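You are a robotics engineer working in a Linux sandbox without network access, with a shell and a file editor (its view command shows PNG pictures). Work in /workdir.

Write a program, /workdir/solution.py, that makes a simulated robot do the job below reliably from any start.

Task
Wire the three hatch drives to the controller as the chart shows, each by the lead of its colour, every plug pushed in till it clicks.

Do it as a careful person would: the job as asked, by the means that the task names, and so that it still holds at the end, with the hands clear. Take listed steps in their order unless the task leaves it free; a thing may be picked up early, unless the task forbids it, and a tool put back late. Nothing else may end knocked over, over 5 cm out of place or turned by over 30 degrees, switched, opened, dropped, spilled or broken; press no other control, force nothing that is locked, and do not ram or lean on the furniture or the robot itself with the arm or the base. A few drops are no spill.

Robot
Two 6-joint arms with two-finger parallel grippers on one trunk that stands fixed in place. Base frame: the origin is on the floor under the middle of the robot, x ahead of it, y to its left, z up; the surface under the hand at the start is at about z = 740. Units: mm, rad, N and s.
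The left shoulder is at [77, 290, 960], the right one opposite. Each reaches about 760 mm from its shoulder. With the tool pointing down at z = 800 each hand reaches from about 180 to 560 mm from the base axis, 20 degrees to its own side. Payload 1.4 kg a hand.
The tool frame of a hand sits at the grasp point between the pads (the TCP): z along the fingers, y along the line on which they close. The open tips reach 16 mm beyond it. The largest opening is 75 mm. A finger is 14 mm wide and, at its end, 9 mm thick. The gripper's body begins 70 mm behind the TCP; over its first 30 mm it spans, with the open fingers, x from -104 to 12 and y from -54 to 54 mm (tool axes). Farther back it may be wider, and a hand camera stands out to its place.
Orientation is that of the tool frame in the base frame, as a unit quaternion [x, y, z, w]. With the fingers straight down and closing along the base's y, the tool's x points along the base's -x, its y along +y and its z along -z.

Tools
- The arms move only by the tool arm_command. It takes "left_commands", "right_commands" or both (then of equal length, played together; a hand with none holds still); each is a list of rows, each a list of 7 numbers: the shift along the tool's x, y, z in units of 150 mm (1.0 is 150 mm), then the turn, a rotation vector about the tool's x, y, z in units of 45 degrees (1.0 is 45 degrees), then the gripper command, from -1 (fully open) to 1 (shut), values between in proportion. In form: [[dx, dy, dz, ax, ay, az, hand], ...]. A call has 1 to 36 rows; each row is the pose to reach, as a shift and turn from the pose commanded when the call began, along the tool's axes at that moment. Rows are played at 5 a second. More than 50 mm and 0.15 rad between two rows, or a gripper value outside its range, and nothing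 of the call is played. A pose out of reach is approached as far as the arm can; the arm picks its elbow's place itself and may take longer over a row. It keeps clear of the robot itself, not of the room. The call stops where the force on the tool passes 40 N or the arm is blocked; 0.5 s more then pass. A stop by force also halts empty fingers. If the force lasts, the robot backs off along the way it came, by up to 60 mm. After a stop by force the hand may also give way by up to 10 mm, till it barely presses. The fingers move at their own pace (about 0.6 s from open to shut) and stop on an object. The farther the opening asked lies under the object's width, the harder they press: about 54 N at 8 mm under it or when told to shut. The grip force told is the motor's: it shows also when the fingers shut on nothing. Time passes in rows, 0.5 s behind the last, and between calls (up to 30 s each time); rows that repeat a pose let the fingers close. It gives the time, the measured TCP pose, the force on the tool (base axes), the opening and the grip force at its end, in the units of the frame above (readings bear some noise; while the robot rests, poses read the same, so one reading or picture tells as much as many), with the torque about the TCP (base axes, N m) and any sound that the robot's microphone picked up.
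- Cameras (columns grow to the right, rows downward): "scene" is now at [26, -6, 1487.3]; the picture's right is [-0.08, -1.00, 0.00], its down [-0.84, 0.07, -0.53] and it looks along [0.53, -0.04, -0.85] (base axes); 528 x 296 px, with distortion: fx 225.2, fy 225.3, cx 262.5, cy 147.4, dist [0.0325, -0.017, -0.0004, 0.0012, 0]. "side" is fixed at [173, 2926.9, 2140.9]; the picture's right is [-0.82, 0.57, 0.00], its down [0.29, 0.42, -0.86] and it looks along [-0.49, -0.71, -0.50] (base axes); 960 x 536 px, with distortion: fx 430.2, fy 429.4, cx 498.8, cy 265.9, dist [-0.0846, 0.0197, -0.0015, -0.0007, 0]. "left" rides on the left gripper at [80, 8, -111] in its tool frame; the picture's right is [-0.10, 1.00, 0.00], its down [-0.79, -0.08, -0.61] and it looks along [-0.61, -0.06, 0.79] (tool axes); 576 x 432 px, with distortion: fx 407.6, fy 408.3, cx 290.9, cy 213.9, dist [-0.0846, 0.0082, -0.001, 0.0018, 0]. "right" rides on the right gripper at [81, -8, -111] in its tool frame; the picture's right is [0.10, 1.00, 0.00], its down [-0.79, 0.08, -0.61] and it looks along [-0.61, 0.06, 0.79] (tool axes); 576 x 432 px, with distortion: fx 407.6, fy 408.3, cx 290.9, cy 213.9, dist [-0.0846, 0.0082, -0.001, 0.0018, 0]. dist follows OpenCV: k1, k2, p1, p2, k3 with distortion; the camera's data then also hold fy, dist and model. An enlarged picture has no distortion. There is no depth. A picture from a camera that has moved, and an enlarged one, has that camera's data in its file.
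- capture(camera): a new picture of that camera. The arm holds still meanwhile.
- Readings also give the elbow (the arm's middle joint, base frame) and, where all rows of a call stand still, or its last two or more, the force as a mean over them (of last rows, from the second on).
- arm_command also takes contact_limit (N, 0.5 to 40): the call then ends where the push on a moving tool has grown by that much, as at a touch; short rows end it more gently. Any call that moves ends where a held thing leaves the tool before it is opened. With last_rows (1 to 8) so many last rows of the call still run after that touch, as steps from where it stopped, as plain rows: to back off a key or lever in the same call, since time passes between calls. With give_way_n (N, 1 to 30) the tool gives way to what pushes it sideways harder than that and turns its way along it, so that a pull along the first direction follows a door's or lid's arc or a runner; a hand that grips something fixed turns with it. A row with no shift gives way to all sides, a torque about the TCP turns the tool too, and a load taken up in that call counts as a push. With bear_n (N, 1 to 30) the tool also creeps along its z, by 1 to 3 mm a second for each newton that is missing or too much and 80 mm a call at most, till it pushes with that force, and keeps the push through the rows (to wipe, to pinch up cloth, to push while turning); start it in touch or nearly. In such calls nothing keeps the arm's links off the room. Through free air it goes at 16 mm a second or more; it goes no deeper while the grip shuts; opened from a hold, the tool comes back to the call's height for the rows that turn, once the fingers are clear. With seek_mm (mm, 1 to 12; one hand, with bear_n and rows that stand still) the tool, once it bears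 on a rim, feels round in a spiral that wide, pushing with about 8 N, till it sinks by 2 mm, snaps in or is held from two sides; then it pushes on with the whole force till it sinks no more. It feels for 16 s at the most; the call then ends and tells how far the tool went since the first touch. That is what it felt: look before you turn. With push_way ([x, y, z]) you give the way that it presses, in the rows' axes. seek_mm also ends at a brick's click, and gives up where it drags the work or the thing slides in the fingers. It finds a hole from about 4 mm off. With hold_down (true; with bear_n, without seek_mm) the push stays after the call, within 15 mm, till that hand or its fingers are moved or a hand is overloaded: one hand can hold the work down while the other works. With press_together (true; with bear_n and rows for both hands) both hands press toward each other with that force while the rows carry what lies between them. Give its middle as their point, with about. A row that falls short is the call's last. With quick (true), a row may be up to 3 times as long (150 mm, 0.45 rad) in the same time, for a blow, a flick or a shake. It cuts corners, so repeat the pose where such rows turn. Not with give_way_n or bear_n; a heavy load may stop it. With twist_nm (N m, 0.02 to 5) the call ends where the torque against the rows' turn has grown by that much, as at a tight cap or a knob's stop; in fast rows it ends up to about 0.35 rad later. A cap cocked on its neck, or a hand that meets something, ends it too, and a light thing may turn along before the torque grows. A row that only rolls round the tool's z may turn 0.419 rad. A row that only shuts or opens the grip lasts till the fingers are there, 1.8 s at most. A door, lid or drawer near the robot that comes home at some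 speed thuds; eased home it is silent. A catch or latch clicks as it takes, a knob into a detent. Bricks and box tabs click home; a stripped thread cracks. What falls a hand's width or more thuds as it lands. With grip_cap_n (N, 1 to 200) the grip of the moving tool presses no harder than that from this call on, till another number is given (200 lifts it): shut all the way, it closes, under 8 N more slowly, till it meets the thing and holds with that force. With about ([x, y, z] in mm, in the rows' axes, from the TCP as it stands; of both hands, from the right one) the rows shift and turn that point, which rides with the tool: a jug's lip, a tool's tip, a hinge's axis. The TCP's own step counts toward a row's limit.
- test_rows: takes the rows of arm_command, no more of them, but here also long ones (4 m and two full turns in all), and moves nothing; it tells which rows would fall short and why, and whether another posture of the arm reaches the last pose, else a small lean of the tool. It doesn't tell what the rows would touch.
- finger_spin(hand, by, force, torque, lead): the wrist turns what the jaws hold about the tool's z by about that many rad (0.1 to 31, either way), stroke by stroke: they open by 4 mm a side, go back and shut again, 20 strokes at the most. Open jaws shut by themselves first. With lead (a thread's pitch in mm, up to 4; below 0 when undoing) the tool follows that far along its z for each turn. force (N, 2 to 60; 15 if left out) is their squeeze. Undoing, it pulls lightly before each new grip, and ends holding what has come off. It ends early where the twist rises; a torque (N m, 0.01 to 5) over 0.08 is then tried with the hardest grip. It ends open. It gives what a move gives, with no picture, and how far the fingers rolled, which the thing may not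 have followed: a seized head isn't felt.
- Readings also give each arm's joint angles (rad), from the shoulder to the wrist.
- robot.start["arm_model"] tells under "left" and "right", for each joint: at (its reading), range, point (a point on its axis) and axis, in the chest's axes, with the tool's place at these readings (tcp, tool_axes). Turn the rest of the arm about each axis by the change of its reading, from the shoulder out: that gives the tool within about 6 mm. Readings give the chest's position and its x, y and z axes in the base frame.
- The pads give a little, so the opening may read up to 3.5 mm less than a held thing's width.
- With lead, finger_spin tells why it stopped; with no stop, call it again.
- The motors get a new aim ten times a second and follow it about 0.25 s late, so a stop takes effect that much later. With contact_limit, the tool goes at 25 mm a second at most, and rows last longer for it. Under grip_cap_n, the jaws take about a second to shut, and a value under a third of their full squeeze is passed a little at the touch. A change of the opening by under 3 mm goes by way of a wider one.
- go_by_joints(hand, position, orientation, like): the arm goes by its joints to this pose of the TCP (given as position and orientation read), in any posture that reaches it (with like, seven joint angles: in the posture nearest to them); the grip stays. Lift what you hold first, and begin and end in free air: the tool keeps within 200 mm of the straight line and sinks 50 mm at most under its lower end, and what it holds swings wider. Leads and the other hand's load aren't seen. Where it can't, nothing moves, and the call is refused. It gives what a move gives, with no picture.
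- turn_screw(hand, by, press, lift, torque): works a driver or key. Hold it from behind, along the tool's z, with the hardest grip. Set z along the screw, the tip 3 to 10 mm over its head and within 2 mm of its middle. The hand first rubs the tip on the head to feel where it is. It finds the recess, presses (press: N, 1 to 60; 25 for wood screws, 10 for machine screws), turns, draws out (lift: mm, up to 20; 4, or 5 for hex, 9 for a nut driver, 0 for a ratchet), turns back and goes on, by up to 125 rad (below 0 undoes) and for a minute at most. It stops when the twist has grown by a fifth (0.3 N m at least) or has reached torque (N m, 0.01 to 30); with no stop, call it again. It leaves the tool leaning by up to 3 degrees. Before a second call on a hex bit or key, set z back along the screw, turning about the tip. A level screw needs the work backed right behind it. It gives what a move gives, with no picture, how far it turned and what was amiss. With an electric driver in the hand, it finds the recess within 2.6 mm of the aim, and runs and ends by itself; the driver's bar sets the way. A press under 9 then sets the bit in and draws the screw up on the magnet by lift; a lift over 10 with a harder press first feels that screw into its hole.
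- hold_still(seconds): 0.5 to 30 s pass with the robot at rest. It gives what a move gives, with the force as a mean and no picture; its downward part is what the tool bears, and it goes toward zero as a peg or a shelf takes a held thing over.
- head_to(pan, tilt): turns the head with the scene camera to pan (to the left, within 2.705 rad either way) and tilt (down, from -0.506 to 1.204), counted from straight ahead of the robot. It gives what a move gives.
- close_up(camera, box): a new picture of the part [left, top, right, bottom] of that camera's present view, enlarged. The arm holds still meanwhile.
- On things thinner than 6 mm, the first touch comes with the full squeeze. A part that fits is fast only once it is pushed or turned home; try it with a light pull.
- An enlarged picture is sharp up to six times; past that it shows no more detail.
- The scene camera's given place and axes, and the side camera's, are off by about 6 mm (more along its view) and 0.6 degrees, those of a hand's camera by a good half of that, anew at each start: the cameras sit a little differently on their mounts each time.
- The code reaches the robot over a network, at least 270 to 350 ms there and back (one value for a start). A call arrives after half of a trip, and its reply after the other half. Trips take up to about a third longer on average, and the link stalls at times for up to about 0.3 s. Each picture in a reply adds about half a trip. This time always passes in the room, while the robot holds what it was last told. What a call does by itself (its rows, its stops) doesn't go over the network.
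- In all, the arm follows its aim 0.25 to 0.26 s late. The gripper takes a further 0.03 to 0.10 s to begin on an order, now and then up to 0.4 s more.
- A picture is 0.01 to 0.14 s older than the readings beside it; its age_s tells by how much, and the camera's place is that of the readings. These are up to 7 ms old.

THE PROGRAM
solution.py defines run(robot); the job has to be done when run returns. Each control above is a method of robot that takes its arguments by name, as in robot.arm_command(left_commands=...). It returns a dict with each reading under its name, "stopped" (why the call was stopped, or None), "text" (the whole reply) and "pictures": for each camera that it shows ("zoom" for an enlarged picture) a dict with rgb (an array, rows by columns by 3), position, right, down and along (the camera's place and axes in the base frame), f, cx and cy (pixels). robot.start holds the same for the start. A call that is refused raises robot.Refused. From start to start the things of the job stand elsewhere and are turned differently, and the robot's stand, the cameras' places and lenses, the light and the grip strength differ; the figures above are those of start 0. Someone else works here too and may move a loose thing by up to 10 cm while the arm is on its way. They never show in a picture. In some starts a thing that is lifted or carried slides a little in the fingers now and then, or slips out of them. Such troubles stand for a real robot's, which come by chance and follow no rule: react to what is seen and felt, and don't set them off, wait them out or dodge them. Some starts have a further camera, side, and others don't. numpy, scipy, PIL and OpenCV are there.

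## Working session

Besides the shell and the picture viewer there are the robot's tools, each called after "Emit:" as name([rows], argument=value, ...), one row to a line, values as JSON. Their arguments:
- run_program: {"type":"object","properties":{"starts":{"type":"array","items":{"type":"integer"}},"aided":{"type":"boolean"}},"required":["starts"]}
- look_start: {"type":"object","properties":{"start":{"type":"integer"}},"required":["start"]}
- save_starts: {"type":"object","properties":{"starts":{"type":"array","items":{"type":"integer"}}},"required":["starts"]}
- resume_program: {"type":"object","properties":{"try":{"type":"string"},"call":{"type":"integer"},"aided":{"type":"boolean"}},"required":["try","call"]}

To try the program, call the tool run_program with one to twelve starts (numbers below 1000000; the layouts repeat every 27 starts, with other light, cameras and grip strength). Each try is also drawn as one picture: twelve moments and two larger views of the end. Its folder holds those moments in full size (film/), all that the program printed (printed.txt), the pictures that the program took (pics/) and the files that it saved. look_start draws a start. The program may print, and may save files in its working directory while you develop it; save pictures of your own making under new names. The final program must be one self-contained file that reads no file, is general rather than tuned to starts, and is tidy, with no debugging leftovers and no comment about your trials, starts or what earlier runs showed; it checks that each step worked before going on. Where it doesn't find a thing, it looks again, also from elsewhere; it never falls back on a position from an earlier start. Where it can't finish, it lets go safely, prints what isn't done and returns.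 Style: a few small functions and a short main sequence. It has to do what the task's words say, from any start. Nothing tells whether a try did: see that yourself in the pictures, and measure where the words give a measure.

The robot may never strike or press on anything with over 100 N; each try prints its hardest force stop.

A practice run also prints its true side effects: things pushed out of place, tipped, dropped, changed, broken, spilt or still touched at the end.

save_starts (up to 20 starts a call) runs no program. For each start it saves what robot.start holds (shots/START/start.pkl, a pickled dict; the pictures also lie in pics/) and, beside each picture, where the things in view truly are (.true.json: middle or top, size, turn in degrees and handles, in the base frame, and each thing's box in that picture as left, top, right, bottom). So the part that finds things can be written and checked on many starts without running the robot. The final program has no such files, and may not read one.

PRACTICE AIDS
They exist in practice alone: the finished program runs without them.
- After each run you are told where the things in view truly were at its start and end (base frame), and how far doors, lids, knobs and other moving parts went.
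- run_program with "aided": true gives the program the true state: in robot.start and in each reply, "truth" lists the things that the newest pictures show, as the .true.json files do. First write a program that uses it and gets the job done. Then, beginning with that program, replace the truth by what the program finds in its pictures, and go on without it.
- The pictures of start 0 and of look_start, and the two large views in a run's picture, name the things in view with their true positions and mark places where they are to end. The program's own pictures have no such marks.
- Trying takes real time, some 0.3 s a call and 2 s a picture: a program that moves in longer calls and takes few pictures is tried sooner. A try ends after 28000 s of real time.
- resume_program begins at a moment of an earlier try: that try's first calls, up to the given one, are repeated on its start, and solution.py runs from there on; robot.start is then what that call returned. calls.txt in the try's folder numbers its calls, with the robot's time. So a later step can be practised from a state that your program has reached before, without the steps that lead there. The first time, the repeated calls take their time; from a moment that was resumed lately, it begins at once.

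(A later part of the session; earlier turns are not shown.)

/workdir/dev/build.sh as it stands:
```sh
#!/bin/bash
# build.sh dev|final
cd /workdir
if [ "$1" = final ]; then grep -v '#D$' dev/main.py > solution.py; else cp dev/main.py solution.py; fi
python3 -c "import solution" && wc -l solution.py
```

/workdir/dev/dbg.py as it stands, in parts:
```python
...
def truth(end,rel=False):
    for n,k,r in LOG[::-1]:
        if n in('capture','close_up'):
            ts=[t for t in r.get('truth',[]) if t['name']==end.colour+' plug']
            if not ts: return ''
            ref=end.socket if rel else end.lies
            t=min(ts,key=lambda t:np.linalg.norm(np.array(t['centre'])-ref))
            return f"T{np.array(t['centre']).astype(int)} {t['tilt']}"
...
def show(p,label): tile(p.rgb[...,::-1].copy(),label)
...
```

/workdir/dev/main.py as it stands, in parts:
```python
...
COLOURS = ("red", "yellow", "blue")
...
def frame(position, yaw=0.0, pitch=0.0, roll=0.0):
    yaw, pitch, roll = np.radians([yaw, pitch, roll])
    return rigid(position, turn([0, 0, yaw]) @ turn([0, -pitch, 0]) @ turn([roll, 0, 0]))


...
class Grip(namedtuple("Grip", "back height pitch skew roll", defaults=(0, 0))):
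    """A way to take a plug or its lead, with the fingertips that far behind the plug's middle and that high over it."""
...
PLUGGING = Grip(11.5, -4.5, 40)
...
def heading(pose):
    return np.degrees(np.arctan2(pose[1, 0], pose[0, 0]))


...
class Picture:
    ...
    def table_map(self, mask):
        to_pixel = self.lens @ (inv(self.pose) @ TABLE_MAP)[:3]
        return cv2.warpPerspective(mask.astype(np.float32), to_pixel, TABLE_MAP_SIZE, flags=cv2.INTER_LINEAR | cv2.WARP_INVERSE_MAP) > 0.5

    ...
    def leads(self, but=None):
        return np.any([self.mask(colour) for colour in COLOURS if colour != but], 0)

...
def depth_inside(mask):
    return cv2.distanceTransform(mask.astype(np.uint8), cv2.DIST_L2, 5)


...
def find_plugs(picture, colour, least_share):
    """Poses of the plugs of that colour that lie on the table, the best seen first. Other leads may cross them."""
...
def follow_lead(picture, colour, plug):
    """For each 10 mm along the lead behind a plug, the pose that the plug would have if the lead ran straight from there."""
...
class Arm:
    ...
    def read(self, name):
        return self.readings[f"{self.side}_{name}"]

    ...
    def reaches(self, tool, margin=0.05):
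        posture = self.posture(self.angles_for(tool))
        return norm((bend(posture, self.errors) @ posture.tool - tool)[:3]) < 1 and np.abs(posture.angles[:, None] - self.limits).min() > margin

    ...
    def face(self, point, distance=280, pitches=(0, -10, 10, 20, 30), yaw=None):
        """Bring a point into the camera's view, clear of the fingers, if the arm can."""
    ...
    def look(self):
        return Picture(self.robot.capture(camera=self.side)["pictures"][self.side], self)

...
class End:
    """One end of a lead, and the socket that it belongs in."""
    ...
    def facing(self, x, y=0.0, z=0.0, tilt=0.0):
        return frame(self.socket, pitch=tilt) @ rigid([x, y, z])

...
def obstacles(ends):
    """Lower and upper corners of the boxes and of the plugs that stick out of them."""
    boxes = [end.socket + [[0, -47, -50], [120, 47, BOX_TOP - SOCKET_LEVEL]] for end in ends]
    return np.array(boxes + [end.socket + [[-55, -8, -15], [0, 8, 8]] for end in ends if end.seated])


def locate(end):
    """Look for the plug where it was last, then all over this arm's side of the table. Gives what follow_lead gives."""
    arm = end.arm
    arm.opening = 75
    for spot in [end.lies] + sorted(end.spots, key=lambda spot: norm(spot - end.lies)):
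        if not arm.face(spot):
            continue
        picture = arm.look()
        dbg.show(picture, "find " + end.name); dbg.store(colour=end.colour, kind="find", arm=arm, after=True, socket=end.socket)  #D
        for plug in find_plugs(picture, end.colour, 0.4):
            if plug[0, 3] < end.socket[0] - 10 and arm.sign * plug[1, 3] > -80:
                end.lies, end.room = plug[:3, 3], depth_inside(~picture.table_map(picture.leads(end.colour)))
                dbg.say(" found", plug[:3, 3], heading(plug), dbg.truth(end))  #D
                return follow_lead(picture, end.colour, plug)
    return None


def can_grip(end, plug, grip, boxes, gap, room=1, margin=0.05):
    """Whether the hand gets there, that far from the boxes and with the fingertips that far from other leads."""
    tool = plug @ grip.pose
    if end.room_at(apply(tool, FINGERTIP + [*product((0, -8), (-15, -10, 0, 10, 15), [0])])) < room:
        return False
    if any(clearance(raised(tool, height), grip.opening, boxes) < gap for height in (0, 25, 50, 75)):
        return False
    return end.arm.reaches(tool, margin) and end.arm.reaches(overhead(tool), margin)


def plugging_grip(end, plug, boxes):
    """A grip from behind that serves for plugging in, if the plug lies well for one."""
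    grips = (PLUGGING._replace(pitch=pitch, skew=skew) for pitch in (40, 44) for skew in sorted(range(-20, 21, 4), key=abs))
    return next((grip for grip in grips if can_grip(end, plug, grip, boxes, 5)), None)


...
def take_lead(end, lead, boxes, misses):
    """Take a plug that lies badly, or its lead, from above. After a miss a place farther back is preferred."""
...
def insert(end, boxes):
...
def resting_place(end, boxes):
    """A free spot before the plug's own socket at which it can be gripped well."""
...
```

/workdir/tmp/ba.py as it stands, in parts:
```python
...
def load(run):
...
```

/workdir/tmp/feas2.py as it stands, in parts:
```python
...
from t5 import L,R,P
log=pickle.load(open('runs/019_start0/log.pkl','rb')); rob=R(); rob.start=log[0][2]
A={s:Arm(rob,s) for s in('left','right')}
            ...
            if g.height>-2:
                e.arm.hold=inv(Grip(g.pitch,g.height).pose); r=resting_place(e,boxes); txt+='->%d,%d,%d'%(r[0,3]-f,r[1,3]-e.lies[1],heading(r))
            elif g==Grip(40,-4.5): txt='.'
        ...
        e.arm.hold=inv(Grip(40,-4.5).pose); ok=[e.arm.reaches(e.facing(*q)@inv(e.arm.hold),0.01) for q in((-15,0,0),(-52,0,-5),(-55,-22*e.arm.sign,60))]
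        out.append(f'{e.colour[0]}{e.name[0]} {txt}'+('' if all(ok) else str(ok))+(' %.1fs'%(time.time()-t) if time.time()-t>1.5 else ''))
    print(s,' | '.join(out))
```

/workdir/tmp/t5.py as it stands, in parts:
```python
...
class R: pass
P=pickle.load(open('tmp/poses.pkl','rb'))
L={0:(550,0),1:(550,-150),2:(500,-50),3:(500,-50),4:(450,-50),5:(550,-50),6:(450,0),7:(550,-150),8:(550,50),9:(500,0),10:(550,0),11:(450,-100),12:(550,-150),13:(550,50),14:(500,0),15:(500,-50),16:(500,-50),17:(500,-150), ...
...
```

View /workdir/tmp/m.png

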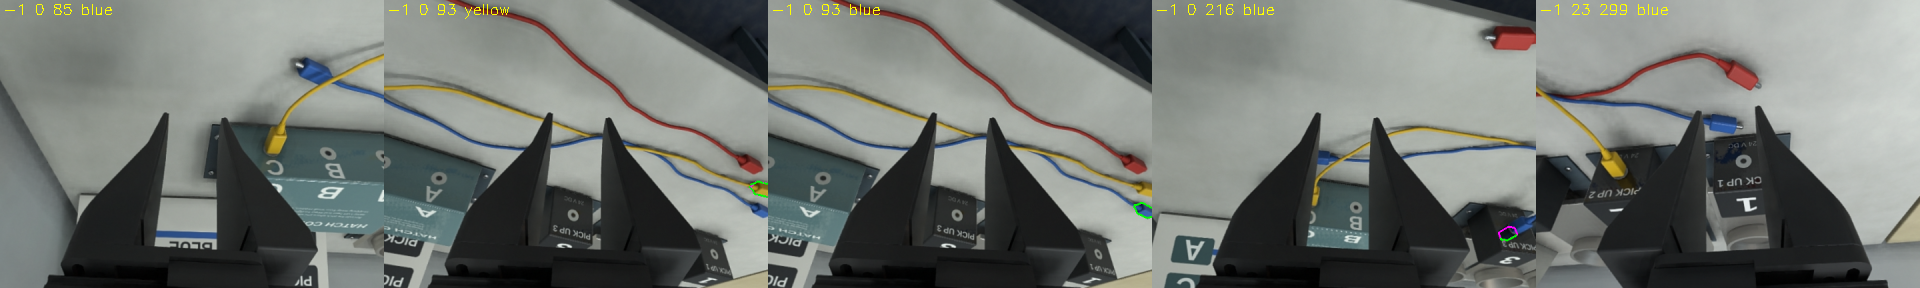

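```bash
cd /workdir && python3 - <<'EOF'
s=open('dev/main.py').read()
i=s.index('def locate(end)'); j=s.index('def can_grip')
s=s[:i]+'''def sight(end, spot):
    """Look at a spot. If the plug is in view, note what lies round it and give what follow_lead gives."""
    arm = end.arm
    arm.opening = 75
    if arm.face(spot):
        picture = arm.look()
        dbg.show(picture, "find " + end.name)  #D
        for plug in find_plugs(picture, end.colour, 0.4):
            if plug[0, 3] < end.socket[0] - 10 and arm.sign * plug[1, 3] > -80:
                end.lies, end.room = plug[:3, 3], depth_inside(~picture.table_map(picture.leads(end.colour)))
                dbg.say(" found", plug[:3, 3], heading(plug), dbg.truth(end))  #D
                return follow_lead(picture, end.colour, plug)
    return None


def locate(end):
    """Look for the plug where it was last, then all over this arm's side of the table."""
    for spot in [end.lies] + sorted(end.spots, key=lambda spot: norm(spot - end.lies)):
        lead = sight(end, spot)
        if lead:
            return lead if norm(end.lies - spot) < 90 else sight(end, end.lies) or lead
    return None


'''+s[j:]
open('dev/main.py','w').write(s)
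EOF
bash dev/build.sh dev; cat > tmp/feas3.py <<'EOF'
import sys,pickle,glob,time; sys.path.insert(0,'dev'); sys.path.insert(0,'tmp')
from main import *
import main
from t5 import L,R,P
log=pickle.load(open('runs/019_start0/log.pkl','rb')); rob=R(); rob.start=log[0][2]
A={s:Arm(rob,s) for s in('left','right')}
class Got(Exception): pass
def say(*a):
    if a[0]==' take': raise Got(a[1:4])
dbg.say=say
for s in range(27):
    f,y0=L[s]; ends=[]; out=[]
    for side,ys in(('left',(380,235,90)),('right',(-164,-230,-100))):
        A[side].errors=P[s]['errors'][side]
        for c,y in zip(COLOURS,ys): ends.append(End(c,side,A[side],np.array([f-1.5,y0+y,782.]),np.array(P[s]['plugs'][c,side][:3]),[],np.full((1300,580),99.)))
    ends.sort(key=lambda e:abs(e.socket[1]-y0+5))
    for e in ends:
        boxes=obstacles(ends)
        p=frame([*e.lies[:2],747.5],np.nan_to_num(P[s]['plugs'][e.colour,e.name][3],nan=90.*e.arm.sign)); t=time.time()
        g=plugging_grip(e,p,boxes)
        if g: txt='.' if g==PLUGGING else str(g[2:4]); e.arm.hold=g.hold
        else:
            try: take_lead(e,{b:p for b in [0,*range(30,121,10)]},boxes,0)
            except Got as q: txt=str(q.args[0]).replace(' ',''); e.arm.hold=Grip(*q.args[0][0]).hold
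            except Trouble: txt='NONE'; e.arm.hold=PLUGGING.hold
        r=resting_place(e,boxes); q=(round(r[0,3]-e.socket[0]),round(e.arm.sign*(r[1,3]-e.socket[1])),round(abs(heading(r))))
        if q!=(-95,-20,50): txt+='->%d,%d,%d'%q
        e.arm.hold=PLUGGING.hold; ok=[e.arm.reaches(e.facing(*q)@inv(e.arm.hold),0.01) for q in((-15,0,0),(-52,0,-5),(-55,-22*e.arm.sign,60),(-15,0,0,3))]
        out.append(f'{e.colour[0]}{e.name[0]} {txt}'+('' if all(ok) else str(ok))+(' %.1fs'%(time.time()-t) if time.time()-t>1.5 else '')); e.seated=True
    print(s,' | '.join(out))
EOF
python3 tmp/feas3.py
```

```text
971 solution.py
0 bl . | br ((7,-2,-15,0,0),6,5)->-135,-20,50 | rr . | yr ((7,-2,0,-10,8),6,5)->-105,-20,50 | yl . | rl (40, -8)
1 bl (40, -16)->-95,-20,30 | br . | rr . | yr . | yl . | rl ((7,-2,15,10,-15),6,5)
2 bl . | br . | rr (40, 12) | yr . | yl ((7,-2,0,0,0),6,5)->-105,-20,50 | rl (40, -12)
3 bl (40, -4) | br . | rr (40, 8) | yr . | yl (40, -12) | rl ((7,-2,0,0,0),6,5)->-105,-20,50
4 bl .->-95,-20,30 | br ((7,-2,-15,10,0),6,5)->-135,0,50 | rr . | yr . | yl ((7,-2,15,0,-8),6,5) | rl (40, -12)
5 bl . | br (40, 8) | rr (40, 4) | yr . | yl ((7,-2,0,0,0),6,5)->-105,-20,50 | rl .
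6 bl . | br . | rr (40, 12) | yr ((7,-2,-15,0,0),6,5)->-125,0,50 1.5s | yl . | rl (40, -20)
7 bl ((7,-2,0,0,0),6,5)->-115,0,30 1.8s | br . | rr . | yr . | yl ((7,-2,-15,0,0),6,5)->-125,0,50 1.5s | rl (40, -12)
8 bl (40, -8) | br (40, 16) | rr ((7,-2,0,0,0),6,5)->-105,-20,50 | yr . | yl . | rl .
9 bl (40, -8) | br (40, 12) | rr . | yr ((7,-2,15,-10,8),6,5) | yl . | rl .
10 bl . | br (40, 4) | rr . | yr (40, 20) | yl . | rl .
11 bl ((7,-2,0,10,0),6,5)->-115,-20,30 | br ((7,-2,0,0,0),6,5)->-105,-20,50 | rr ((7,-2,15,0,0),6,5) | yr . | yl ((7,-2,0,0,0),6,5)->-105,-20,50 | rl .
12 bl (40, -16)->-95,-20,30 | br . | rr (40, 16) | yr . | yl ((7,-2,-15,-10,0),6,5)->-125,0,50 2.0s | rl ((7,-2,-15,0,0),6,5)->-125,0,50
13 bl ((7,-2,15,0,0),6,5) | br ((7,-2,15,0,8),6,5) | rr (40, 4) | yr (40, 4) | yl . | rl (40, -8)
14 bl (40, -8) | br ((50,-7,15,0,15),6,5) | rr (40, 4) | yr (40, 12) | yl . | rl .
15 bl (40, -20) | br . | rr (40, 8) | yr . | yl . | rl ((7,-2,0,20,0),6,5)->-105,-20,50
16 bl . | br (40, 12) | rr ((7,-2,15,0,0),6,5) | yr (40, 8) | yl ((7,-2,0,0,0),6,5)->-105,-20,50 | rl ((7,-2,0,0,0),6,5)->-105,-20,50
17 bl ((7,-2,0,0,0),6,5)->-115,-20,30 | br . | rr (40, 4) | yr . | yl (40, -12) | rl ((7,-2,-15,0,0),6,5)->-125,0,50 1.6s
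18 bl .->-95,-20,30 | br . | rr . | yr . | yl ((7,-2,0,0,0),6,5)->-105,-20,50 | rl .
19 bl . | br (40, 20)->-95,-20,30 | rr . | yr ((7,-2,-15,0,0),6,5)->-125,0,50 1.7s | yl . | rl (40, -8)
20 bl (40, -4)->-95,-20,30 | br . | rr . | yr . | yl (40, -16) | rl .
21 bl ((7,-2,0,0,0),6,5)->-105,-20,50 1.5s | br . | rr (40, 4) | yr . | yl ((7,-2,0,0,0),6,5)->-105,-20,50 1.9s | rl .
22 bl (40, -8)->-95,-20,30 | br . | rr (40, 8) | yr . | yl ((7,-2,-15,0,0),6,5)->-125,0,50 2.1s | rl ((7,-2,0,0,0),6,5)->-105,-20,50 1.6s
23 bl ((90,-7,30,0,0),6,5)->-95,-20,30 | br (40, 12) | rr ((7,-2,15,0,8),6,5) | yr . | yl (40, -4) | rl ((7,-2,15,0,0),6,5)
24 bl .->-95,-20,30 | br (40, 4) | rr (40, 16) | yr ((7,-2,0,0,0),6,5)->-105,-20,50 1.5s | yl . | rl (40, -16)
25 bl .->-95,-20,30 | br ((7,-2,30,0,15),6,5) | rr . | yr . | yl (40, -16) | rl (40, -16)
26 bl (40, -16) | br . | rr . | yr . | yl ((7,-2,15,0,0),6,5) | rl (40, -8)
```

Emit:
run_program(starts=[0,1,4,7,8,11,14,16,18,22,23,25], aided=true)

```text
start 0: the program ran to its end; ended at 951 s after 398 calls; force stops 0; side effects: none; picture: runs/024_start0/film.png
truly, at the start (base frame, mm): red lead middle [342.0, -54.0, 743.0]; red plug middle [362.0, 249.0, 747.0], turned 169.0 degrees; red plug middle [316.0, -357.0, 747.0], turned -157.0 degrees; yellow lead middle [458.0, 101.0, 744.0]; yellow plug middle [377.0, 387.0, 747.0], turned 36.0 degrees; yellow plug middle [517.0, -192.0, 748.0], turned -86.0 degrees; blue lead middle [473.0, 86.0, 744.0]; blue plug middle [435.0, 380.0, 747.0], turned -47.0 degrees; blue plug middle [469.0, -198.0, 747.0], turned -85.0 degrees
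truly, at the end (base frame, mm): red lead middle [476.0, 109.0, 772.0]; red plug middle [533.0, 379.0, 782.0], turned -86.0 degrees; red plug middle [533.0, -163.0, 781.0], turned 159.0 degrees; yellow lead middle [434.0, 7.0, 758.0]; yellow plug middle [534.0, 235.0, 782.0], turned -21.0 degrees; yellow plug middle [534.0, -230.0, 782.0], turned -89.0 degrees; blue lead middle [429.0, 23.0, 753.0]; blue plug middle [533.0, 90.0, 782.0], turned 151.0 degrees; blue plug middle [531.0, -100.0, 781.0], turned 90.0 degrees
yellow plug for controller C: the fingers did not get down to the table
yellow plug for controller C: the fingers missed the lead
yellow plug for controller C: the fingers did not get down to the table
yellow plug for controller C: the fingers did not get down to the table
yellow plug for controller C: the fingers missed the lead
yellow plug for controller C: the fingers missed the lead
yellow plug for controller C: the fingers did not get down to the table
yellow plug for controller C: the fingers did not get down to the table
yellow plug for controller C: the fingers missed the lead
yellow plug for controller C: the fingers missed the lead
yellow plug for controller C: the plug needs a new grip
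yellow plug for controller C: the plug needs a new grip
yellow plug for controller C: the plug needs a new grip
All six plugs clicked home.

start 1: the program ran to its end; ended at 570 s after 244 calls; force stops 0; side effects: none; picture: runs/024_start1/film.png
truly, at the start (base frame, mm): red lead middle [463.0, -164.0, 744.0]; red plug middle [522.0, 133.0, 747.0], turned 144.0 degrees; red plug middle [427.0, -464.0, 747.0], turned 132.0 degrees; yellow lead middle [374.0, -51.0, 743.0]; yellow plug middle [413.0, 251.0, 747.0], turned -53.0 degrees; yellow plug middle [341.0, -353.0, 747.0], turned 122.0 degrees; blue lead middle [473.0, -144.0, 743.0]; blue plug middle [456.0, 159.0, 747.0], turned -17.0 degrees; blue plug middle [490.0, -445.0, 747.0], turned -109.0 degrees
truly, at the end (base frame, mm): red lead middle [484.0, -44.0, 766.0]; red plug middle [533.0, 229.0, 782.0], turned -87.0 degrees; red plug middle [534.0, -314.0, 782.0], turned -125.0 degrees; yellow lead middle [435.0, -150.0, 760.0]; blue lead middle [466.0, -143.0, 756.0]; blue plug middle [533.0, -59.0, 782.0], turned 9.0 degrees
yellow plug for drive 2: the plug needs a new grip
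All six plugs clicked home.

start 4: the program ran to its end; ended at 772 s after 463 calls; force stops 0; side effects: none; picture: runs/024_start4/film.png
truly, at the start (base frame, mm): red lead middle [283.0, -90.0, 743.0]; red plug middle [336.0, 209.0, 747.0], turned 162.0 degrees; red plug middle [225.0, -388.0, 747.0], turned -163.0 degrees; yellow lead middle [354.0, -112.0, 743.0]; yellow plug middle [412.0, 185.0, 747.0], turned -164.0 degrees; yellow plug middle [292.0, -406.0, 747.0], turned -122.0 degrees; blue lead middle [383.0, 21.0, 744.0]; blue plug middle [380.0, 316.0, 747.0], turned -76.0 degrees; blue plug middle [360.0, -257.0, 747.0], turned -60.0 degrees; wiring chart middle [709.0, -329.0, 873.0], turned -88.0 degrees
truly, at the end (base frame, mm): red lead middle [295.0, 99.0, 750.0]; red plug middle [434.0, 330.0, 782.0], turned 152.0 degrees; red plug middle [249.0, -200.0, 747.0], turned 108.0 degrees; yellow lead middle [330.0, -53.0, 748.0]; yellow plug middle [433.0, 186.0, 782.0], turned 161.0 degrees; yellow plug middle [302.0, -355.0, 747.0], turned 135.0 degrees; blue lead middle [226.0, 13.0, 748.0]; blue plug middle [434.0, 41.0, 782.0], turned 80.0 degrees; blue plug middle [303.0, -129.0, 747.0], turned -64.0 degrees
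blue plug for controller A: the plug was not where it had been seen
blue plug for controller A: the fingers did not get down to the table
blue plug for controller A: the fingers did not get down to the table
blue plug for controller A: the fingers did not get down to the table
blue plug for controller A: the fingers did not get down to the table
blue plug for controller A: the fingers did not get down to the table
red plug for controller B: not found
yellow plug for controller C: not found
blue plug for controller A: the plug was not where it had been seen
blue plug for controller A: not found
red plug for controller B: not found
yellow plug for controller C: not found
blue plug for controller A: not found
red plug for controller B: not found
yellow plug for controller C: not found
Not done: blue lead to controller A, red lead to controller B, yellow lead to controller C

start 7: the program ran to its end; ended at 533 s after 242 calls; force stops 0; side effects: none; picture: runs/024_start7/film.png
truly, at the start (base frame, mm): red lead middle [406.0, -29.0, 743.0]; red plug middle [375.0, 269.0, 747.0], turned -87.0 degrees; red plug middle [426.0, -330.0, 747.0], turned -122.0 degrees; yellow lead middle [331.0, -166.0, 743.0]; yellow plug middle [317.0, 137.0, 747.0], turned -93.0 degrees; yellow plug middle [352.0, -469.0, 747.0], turned -78.0 degrees; blue lead middle [374.0, -153.0, 743.0]; blue plug middle [356.0, 147.0, 747.0], turned -82.0 degrees; blue plug middle [416.0, -450.0, 747.0], turned -90.0 degrees
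truly, at the end (base frame, mm): red lead middle [478.0, -44.0, 772.0]; red plug middle [533.0, 229.0, 782.0], turned -78.0 degrees; red plug middle [533.0, -314.0, 782.0], turned -101.0 degrees; yellow lead middle [461.0, -141.0, 761.0]; yellow plug middle [534.0, 85.0, 782.0], turned 82.0 degrees; yellow plug middle [534.0, -380.0, 781.0], turned -158.0 degrees; blue lead middle [378.0, -161.0, 756.0]; blue plug middle [533.0, -60.0, 782.0], turned 115.0 degrees; blue plug middle [534.0, -250.0, 782.0], turned -140.0 degrees
All six plugs clicked home.

start 8: the program ran to its end; ended at 585 s after 256 calls; force stops 0; side effects: none; picture: runs/024_start8/film.png
truly, at the start (base frame, mm): red lead middle [404.0, 166.0, 744.0]; red plug middle [409.0, -134.0, 747.0], turned -177.0 degrees; yellow lead middle [383.0, 34.0, 744.0]; yellow plug middle [392.0, 333.0, 747.0], turned -169.0 degrees; yellow plug middle [386.0, -261.0, 747.0], turned -76.0 degrees; blue lead middle [501.0, 145.0, 743.0]; blue plug middle [495.0, 449.0, 747.0], turned -61.0 degrees; blue plug middle [501.0, -159.0, 747.0], turned -123.0 degrees
truly, at the end (base frame, mm): red lead middle [482.0, 159.0, 776.0]; red plug middle [534.0, 430.0, 782.0], turned -87.0 degrees; red plug middle [534.0, -114.0, 782.0], turned 97.0 degrees; yellow lead middle [439.0, 52.0, 754.0]; yellow plug middle [534.0, 285.0, 782.0], turned -158.0 degrees; blue lead middle [378.0, 53.0, 756.0]; blue plug middle [533.0, -50.0, 782.0], turned 59.0 degrees
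yellow plug for drive 2: the plug needs a new grip
All six plugs clicked home.

start 11: the program ran to its end; ended at 547 s after 232 calls; force stops 0; side effects: none; picture: runs/024_start11/film.png
truly, at the start (base frame, mm): red lead middle [386.0, 37.0, 743.0]; red plug middle [387.0, -263.0, 747.0], turned -151.0 degrees; yellow lead middle [246.0, -164.0, 743.0]; yellow plug middle [272.0, 138.0, 747.0], turned -51.0 degrees; blue lead middle [414.0, -81.0, 744.0]; blue plug middle [410.0, 217.0, 747.0], turned -89.0 degrees; blue plug middle [377.0, -364.0, 747.0], turned -55.0 degrees
truly, at the end (base frame, mm): red lead middle [385.0, 7.0, 760.0]; red plug middle [433.0, 279.0, 782.0], turned -93.0 degrees; red plug middle [433.0, -263.0, 782.0], turned -109.0 degrees; yellow lead middle [335.0, -98.0, 755.0]; yellow plug middle [433.0, 135.0, 782.0], turned 66.0 degrees; yellow plug middle [434.0, -330.0, 782.0], turned -11.0 degrees; blue lead middle [358.0, -94.0, 761.0]; blue plug middle [433.0, -9.0, 783.0], turned 139.0 degrees; blue plug middle [434.0, -200.0, 783.0], turned -90.0 degrees; wiring chart middle [695.0, -375.0, 873.0], turned -97.0 degrees
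All six plugs clicked home.

start 14: the program ran to its end; ended at 569 s after 240 calls; force stops 0; side effects: none; picture: runs/024_start14/film.png
truly, at the start (base frame, mm): red lead middle [349.0, -32.0, 744.0]; red plug middle [419.0, 256.0, 747.0], turned 26.0 degrees; red plug middle [306.0, -325.0, 747.0], turned -119.0 degrees; yellow lead middle [360.0, 60.0, 743.0]; yellow plug middle [363.0, 357.0, 747.0], turned 24.0 degrees; yellow plug middle [362.0, -242.0, 747.0], turned 102.0 degrees; blue lead middle [465.0, 110.0, 743.0]; blue plug middle [447.0, 413.0, 747.0], turned -59.0 degrees; blue plug middle [477.0, -194.0, 747.0], turned -121.0 degrees
truly, at the end (base frame, mm): red lead middle [432.0, 108.0, 763.0]; red plug middle [483.0, 379.0, 782.0], turned -82.0 degrees; red plug middle [484.0, -164.0, 782.0], turned 172.0 degrees; yellow lead middle [387.0, 1.0, 752.0]; yellow plug middle [483.0, 235.0, 781.0], turned -8.0 degrees; yellow plug middle [484.0, -229.0, 782.0], turned 145.0 degrees; blue lead middle [428.0, 59.0, 765.0]; blue plug middle [484.0, 91.0, 782.0], turned -99.0 degrees; blue plug middle [484.0, -100.0, 782.0], turned -98.0 degrees
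All six plugs clicked home.

start 16: the program ran to its end; ended at 542 s after 246 calls; force stops 0; side effects: none; picture: runs/024_start16/film.png
truly, at the start (base frame, mm): red lead middle [430.0, -83.0, 744.0]; red plug middle [380.0, 215.0, 747.0], turned -59.0 degrees; red plug middle [469.0, -382.0, 747.0], turned -102.0 degrees; yellow lead middle [364.0, -52.0, 744.0]; yellow plug middle [310.0, 243.0, 747.0], turned -53.0 degrees; yellow plug middle [404.0, -351.0, 747.0], turned 178.0 degrees; blue lead middle [391.0, 18.0, 743.0]; blue plug middle [438.0, 315.0, 747.0], turned -109.0 degrees; blue plug middle [323.0, -278.0, 747.0], turned -140.0 degrees
truly, at the end (base frame, mm): red lead middle [432.0, 58.0, 773.0]; red plug middle [484.0, 329.0, 782.0], turned -86.0 degrees; red plug middle [484.0, -214.0, 782.0], turned 96.0 degrees; yellow lead middle [389.0, -48.0, 755.0]; yellow plug middle [484.0, -280.0, 782.0], turned -67.0 degrees; blue lead middle [392.0, -17.0, 754.0]; blue plug middle [484.0, 40.0, 782.0], turned -45.0 degrees; blue plug middle [484.0, -150.0, 782.0], turned 136.0 degrees
All six plugs clicked home.

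start 18: the program ran to its end; ended at 533 s after 232 calls; force stops 0; side effects: none; picture: runs/024_start18/film.png
truly, at the start (base frame, mm): red lead middle [386.0, 27.0, 744.0]; red plug middle [419.0, 327.0, 747.0], turned 7.0 degrees; red plug middle [378.0, -272.0, 747.0], turned -120.0 degrees; yellow lead middle [357.0, -122.0, 743.0]; yellow plug middle [327.0, 180.0, 747.0], turned 151.0 degrees; yellow plug middle [395.0, -424.0, 747.0], turned -101.0 degrees; blue lead middle [364.0, -47.0, 744.0]; blue plug middle [356.0, 250.0, 747.0], turned 109.0 degrees; blue plug middle [424.0, -341.0, 747.0], turned 53.0 degrees
truly, at the end (base frame, mm): red lead middle [481.0, 6.0, 767.0]; red plug middle [533.0, 279.0, 782.0], turned -85.0 degrees; yellow lead middle [439.0, -97.0, 758.0]; yellow plug middle [534.0, 135.0, 782.0], turned 137.0 degrees; yellow plug middle [534.0, -330.0, 782.0], turned -81.0 degrees; blue lead middle [414.0, -58.0, 755.0]; blue plug middle [534.0, -9.0, 782.0], turned 70.0 degrees
red plug for controller B: the plug needs a new grip
All six plugs clicked home.

start 22: the program ran to its end; ended at 1104 s after 364 calls; force stops 0; side effects: none; picture: runs/024_start22/film.png
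truly, at the start (base frame, mm): red lead middle [463.0, -174.0, 744.0]; red plug middle [417.0, 123.0, 747.0], turned 41.0 degrees; red plug middle [497.0, -473.0, 747.0], turned -147.0 degrees; yellow lead middle [372.0, -177.0, 743.0]; yellow plug middle [365.0, 126.0, 747.0], turned -44.0 degrees; yellow plug middle [385.0, -481.0, 747.0], turned 131.0 degrees; blue lead middle [477.0, -82.0, 743.0]; blue plug middle [466.0, 219.0, 747.0], turned -94.0 degrees; blue plug middle [466.0, -377.0, 748.0], turned -104.0 degrees
truly, at the end (base frame, mm): red lead middle [486.0, -43.0, 769.0]; red plug middle [534.0, 229.0, 782.0], turned -84.0 degrees; red plug middle [533.0, -314.0, 782.0], turned -132.0 degrees; yellow lead middle [434.0, -153.0, 758.0]; yellow plug middle [534.0, 85.0, 782.0], turned 33.0 degrees; yellow plug middle [534.0, -379.0, 782.0], turned -155.0 degrees; blue lead middle [424.0, -201.0, 754.0]; blue plug middle [533.0, -60.0, 781.0], turned 18.0 degrees; blue plug middle [534.0, -250.0, 782.0], turned 38.0 degrees
blue plug for controller A: the plug lies out of reach
blue plug for controller A: the plug lies out of reach
blue plug for controller A: the plug lies out of reach
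blue plug for controller A: the plug lies out of reach
blue plug for controller A: the plug lies out of reach
blue plug for controller A: the plug lies out of reach
blue plug for controller A: the fingers did not get down to the table
blue plug for controller A: the fingers did not get down to the table
blue plug for controller A: the fingers did not get down to the table
blue plug for controller A: the fingers did not get down to the table
blue plug for controller A: the fingers did not get down to the table
blue plug for controller A: the fingers did not get down to the table
blue plug for controller A: the fingers did not get down to the table
ABORT

start 23: the program ran to its end; ended at 834 s after 591 calls; force stops 0; side effects: hatch lead blue is still touched; picture: runs/024_start23/film.png
truly, at the start (base frame, mm): red lead middle [413.0, 32.0, 743.0]; red plug middle [407.0, 336.0, 747.0], turned 119.0 degrees; red plug middle [413.0, -272.0, 747.0], turned -167.0 degrees; yellow lead middle [326.0, -39.0, 744.0]; yellow plug middle [331.0, 259.0, 747.0], turned -74.0 degrees; yellow plug middle [339.0, -340.0, 747.0], turned -179.0 degrees; blue lead middle [351.0, -25.0, 743.0]; blue plug middle [420.0, 268.0, 747.0], turned -91.0 degrees; blue plug middle [278.0, -319.0, 747.0], turned -147.0 degrees; wiring chart middle [713.0, -306.0, 873.0], turned -82.0 degrees
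truly, at the end (base frame, mm): red lead middle [411.0, 32.0, 743.0]; red plug middle [413.0, -272.0, 747.0], turned -118.0 degrees; yellow lead middle [342.0, -43.0, 743.0]; yellow plug middle [331.0, 259.0, 747.0], turned 117.0 degrees; blue lead middle [171.0, -59.0, 720.0]
blue plug for drive 3: the fingers missed the lead
blue plug for drive 3: the fingers missed the lead
blue plug for drive 3: the fingers missed the lead
blue plug for drive 3: the plug was not where it had been seen
blue plug for drive 3: the fingers did not get down to the table
blue plug for drive 3: the fingers did not get down to the table
blue plug for controller A: the plug was not where it had been seen
blue plug for controller A: the plug was not where it had been seen
blue plug for controller A: not found
red plug for controller B: not found
yellow plug for controller C: not found
yellow plug for drive 2: not found
red plug for drive 1: not found
blue plug for drive 3: the plug was not where it had been seen
blue plug for drive 3: the plug was not where it had been seen
blue plug for drive 3: the fingers did not get down to the table
blue plug for drive 3: the fingers did not get down to the table
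blue plug for drive 3: the fingers did not get down to the table
blue plug for drive 3: the fingers did not get down to the table
blue plug for drive 3: the fingers did not get down to the table
blue plug for controller A: not found
red plug for controller B: not found
yellow plug for controller C: not found
yellow plug for drive 2: not found
red plug for drive 1: not found
blue plug for drive 3: not found
blue plug for controller A: not found
red plug for controller B: not found
yellow plug for controller C: not found
yellow plug for drive 2: not found
red plug for drive 1: not found
Not done: blue lead to drive 3, blue lead to controller A, red lead to controller B, yellow lead to controller C, yellow lead to drive 2, red lead to drive 1

start 25: the program ran to its end; ended at 570 s after 257 calls; force stops 0; side effects: none; picture: runs/024_start25/film.png
truly, at the start (base frame, mm): red lead middle [410.0, -113.0, 744.0]; red plug middle [382.0, 187.0, 747.0], turned -56.0 degrees; red plug middle [420.0, -411.0, 747.0], turned 107.0 degrees; yellow lead middle [437.0, -172.0, 744.0]; yellow plug middle [498.0, 125.0, 747.0], turned -116.0 degrees; yellow plug middle [378.0, -470.0, 747.0], turned 75.0 degrees; blue lead middle [486.0, -27.0, 743.0]; blue plug middle [444.0, 274.0, 747.0], turned 46.0 degrees; blue plug middle [524.0, -327.0, 747.0], turned 68.0 degrees
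truly, at the end (base frame, mm): red lead middle [475.0, -44.0, 777.0]; red plug middle [533.0, 229.0, 782.0], turned -91.0 degrees; red plug middle [533.0, -313.0, 782.0], turned -97.0 degrees; yellow lead middle [438.0, -149.0, 755.0]; yellow plug middle [534.0, 85.0, 782.0], turned 35.0 degrees; yellow plug middle [533.0, -380.0, 782.0], turned 11.0 degrees; blue lead middle [463.0, -71.0, 758.0]; blue plug middle [534.0, -60.0, 782.0], turned -164.0 degrees; blue plug middle [534.0, -250.0, 782.0], turned 90.0 degrees
blue plug for controller A: the plug lies out of reach
blue plug for controller A: the fingers missed the lead
All six plugs clicked home.
```

```bash
cd /workdir; echo == 4; grep -v '  mv' runs/024_start4/trace.txt | sed -n '/controller A try 0/,$p' | head -50 | cut -c1-200; echo == 23; grep -v '  mv' runs/024_start23/trace.txt | sed -n '4,50p' | cut -c1-200
```

```text
== 4
 64 blue controller A try 0 t 110.2
 66  found [ 356.3 -276.7  747.1] -131.3 T[ 359 -277  747] 90
 66  take (7, -2, -15, 10, 0) 6 5 [ 355.8 -279.9  759. ]
 70  down [-2.2 -1.   0.4]
 71  width 13.9
 73  put down [ 302.3 -128.   747.5] -30.0
 78 blue controller A try 1 t 200.0
 80  found [ 301.9 -126.5  747.2] -17.0 T[ 304 -129  747] 90
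 83   roll -0.2 [np.float64(0.77), np.float64(0.77), np.float64(0.56)]
 83  hover (40, 0, 0) [ 296.7 -126.1  751.2] -17.1 tilt [5.5 0. ] 0.77 T[ 304 -129  747] 90
 87   roll 0.0 [0.0, 0.0, 0.0]
 87  hover (40, 0, 0) [ 296.7 -126.1  751.2] -17.1 tilt [5.5 0. ] 0.00 T[ 304 -129  747] 90
 87 TROUBLE the plug was not where it had been seen
 88 blue controller A try 2 t 220.9
 90  found [ 301.6 -127.8  747.2] -17.0 T[ 304 -129  747] 90
 93   roll -0.8 [np.float64(0.68), np.float64(0.66), np.float64(0.54)]
 93  hover (40, 0, 0) [ 294.3 -125.8  753.8] -15.8 tilt [2.7 0. ] 0.68 T[ 304 -129  747] 90
 96   roll -2.1 [np.float64(0.66), np.float64(0.68), np.float64(0.64)]
 96  hover (40, 0, 0) [ 290.6 -126.4  755.5] -10.9 tilt [2.8 0. ] 0.68 T[ 304 -129  747] 90
 99   roll -2.7 [np.float64(0.61), np.float64(0.61), np.float64(0.59)]
 99  hover (40, 0, 0) [ 280.9 -126.6  763.2] -6.7 tilt [-3.7  0. ] 0.61 T[ 304 -129  747] 90
104  down [-9.7 -6.6 55. ]
104 TROUBLE the fingers did not get down to the table
106 blue controller A try 3 t 265.5
108  found [ 301.5 -127.8  747.2] -17.2 T[ 304 -129  747] 90
108  take (70, -7, 15, 0, 0) 6 5 [ 235.9 -110.2  757.2]
112  down [-9.1 -9.5 30.5]
112 TROUBLE the fingers did not get down to the table
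114 blue controller A try 4 t 291.6
116  found [ 301.9 -127.9  747.1] -17.3 T[ 304 -129  747] 90
116  take (100, -7, 15, 0, 0) 6 5 [ 205.6 -113.2  757.2]
125  down [ -0.5 -66.5  52.3]
125 TROUBLE the fingers did not get down to the table
127 blue controller A try 5 t 320.8
129  found [ 300.8 -128.6  747.4] -17.1 T[ 304 -129  747] 90
129  take (120, -7, 15, 0, 0) 6 5 [193.2 -82.8 757.4]
143  down [ -72.9 -165.9  231.8]
143 TROUBLE the fingers did not get down to the table
144 blue controller A try 6 t 348.3
147  found [ 296.4 -130.5  747.4] -17.3 T[ 304 -129  747] 90
147  take (120, -7, 15, 0, 0) 6 5 [184.3 -93.4 757.4]
161  down [ -66.3 -152.3  237.3]
161 TROUBLE the fingers did not get down to the table
162 red controller B try 0 t 368.9
183 TROUBLE not found
183 yellow controller C try 0 t 387.6
204 TROUBLE not found
205 yellow drive 2 try 0 t 164.5
207  found [409.4 181.4 747.2] 87.4 T[412 185 747] 90
207  take (7, -2, 15, 0, 0) 6 5 [409.2 176.1 762.2]
== 23
 38 blue drive 3 try 0 t 52.5
 40  found [415.7 269.3 747.4] 73.7 T[420 268 747] 90
 40  take (90, -7, 0, 0, 0) 6 5 [393.3 188.6 756.4]
 46  down [-2.5 -0.   0.5]
 47  width 1.5
 47 TROUBLE the fingers missed the lead
 49 blue drive 3 try 1 t 133.2
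 51  found [416.4 271.7 747.3] 75.2 T[422 269 747] 90
 51  take (80, -7, 30, 0, 0) 6 5 [394.8 191.9 757.2]
 55  down [-1.7  0.6  1.3]
 56  width 1.8
 56 TROUBLE the fingers missed the lead
 58 blue drive 3 try 2 t 156.3
 60  found [416.8 271.8 747.4] 70.7 T[421 269 747] 90
 60  take (80, -7, 30, 0, 0) 6 5 [390.6 193.4 757.3]
 64  down [-1.3  0.7  1.4]
 65  width 1.7
 65 TROUBLE the fingers missed the lead
 67 blue drive 3 try 3 t 180.1
 69  found [416.5 271.9 747.3] 67.8 T[421 269 747] 90
 69  take (100, -7, 15, 0, 0) 6 5 [385.9 179.2 757.3]
 73  down [-2.3  0.9  1.2]
 74  width 2.3
 76  put down [352.8 -33.7 747.5] 30.0
 81 blue drive 3 try 4 t 214.8
 83  found [342.1 -27.5 747.5] -14.6 T[342 -24 747] 90
 86   roll -0.9 [np.float64(0.69), np.float64(0.7), np.float64(0.7)]
 86  hover (40, 0, 0) [338.8 -26.6 751.3] -14.9 tilt [1.8 0. ] 0.70 T[342 -24 747] 90
 90   roll 1.9 [np.float64(0.68), np.float64(0.71), np.float64(0.71)]
 90  hover (40, 0, 0) [335.3 -25.2 751.9] -14.8 tilt [14.3  0. ] 0.71 T[342 -24 747] 90
 94   roll 0.0 [0.0, 0.0, 0.0]
 94  hover (40, 0, 0) [335.3 -25.2 751.9] -14.8 tilt [14.3  0. ] 0.00 T[342 -24 747] 90
 94 TROUBLE the plug was not where it had been seen
 95 blue drive 3 try 5 t 247.2
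 97  found [342.  -27.2 747.5] -14.7 T[342 -24 747] 90
101   roll -4.3 [np.float64(0.78), np.float64(0.79), np.float64(0.78)]
101  hover (40, 0, 0) [340.4 -27.2 752.5] -15.1 tilt [2.9 0. ] 0.79 T[342 -24 747] 90
106   roll -0.3 [np.float64(0.77), np.float64(0.76), np.float64(0.77)]
106  hover (40, 0, 0) [341.9 -27.5 752.4] -14.6 tilt [1.6 0. ] 0.77 T[342 -24 747] 90
111   roll -0.2 [np.float64(0.77), np.float64(0.76), np.float64(0.77)]
111  hover (40, 0, 0) [341.  -28.6 752. ] -14.9 tilt [-1.3  0. ] 0.77 T[342 -24 747] 90
118  down [-107.2   64.3   35. ]
118 TROUBLE the fingers did not get down to the table
120 blue drive 3 try 6 t 290.6
122  found [341.7 -26.9 747.4] -16.0 T[342 -24 747] 90
122  take (70, -7, 15, 0, 0) 6 5 [275.  -12.3 757.4]
130  down [-121.1   83.   130.8]
```

View /workdir/runs/024_start4/dbg0.jpg

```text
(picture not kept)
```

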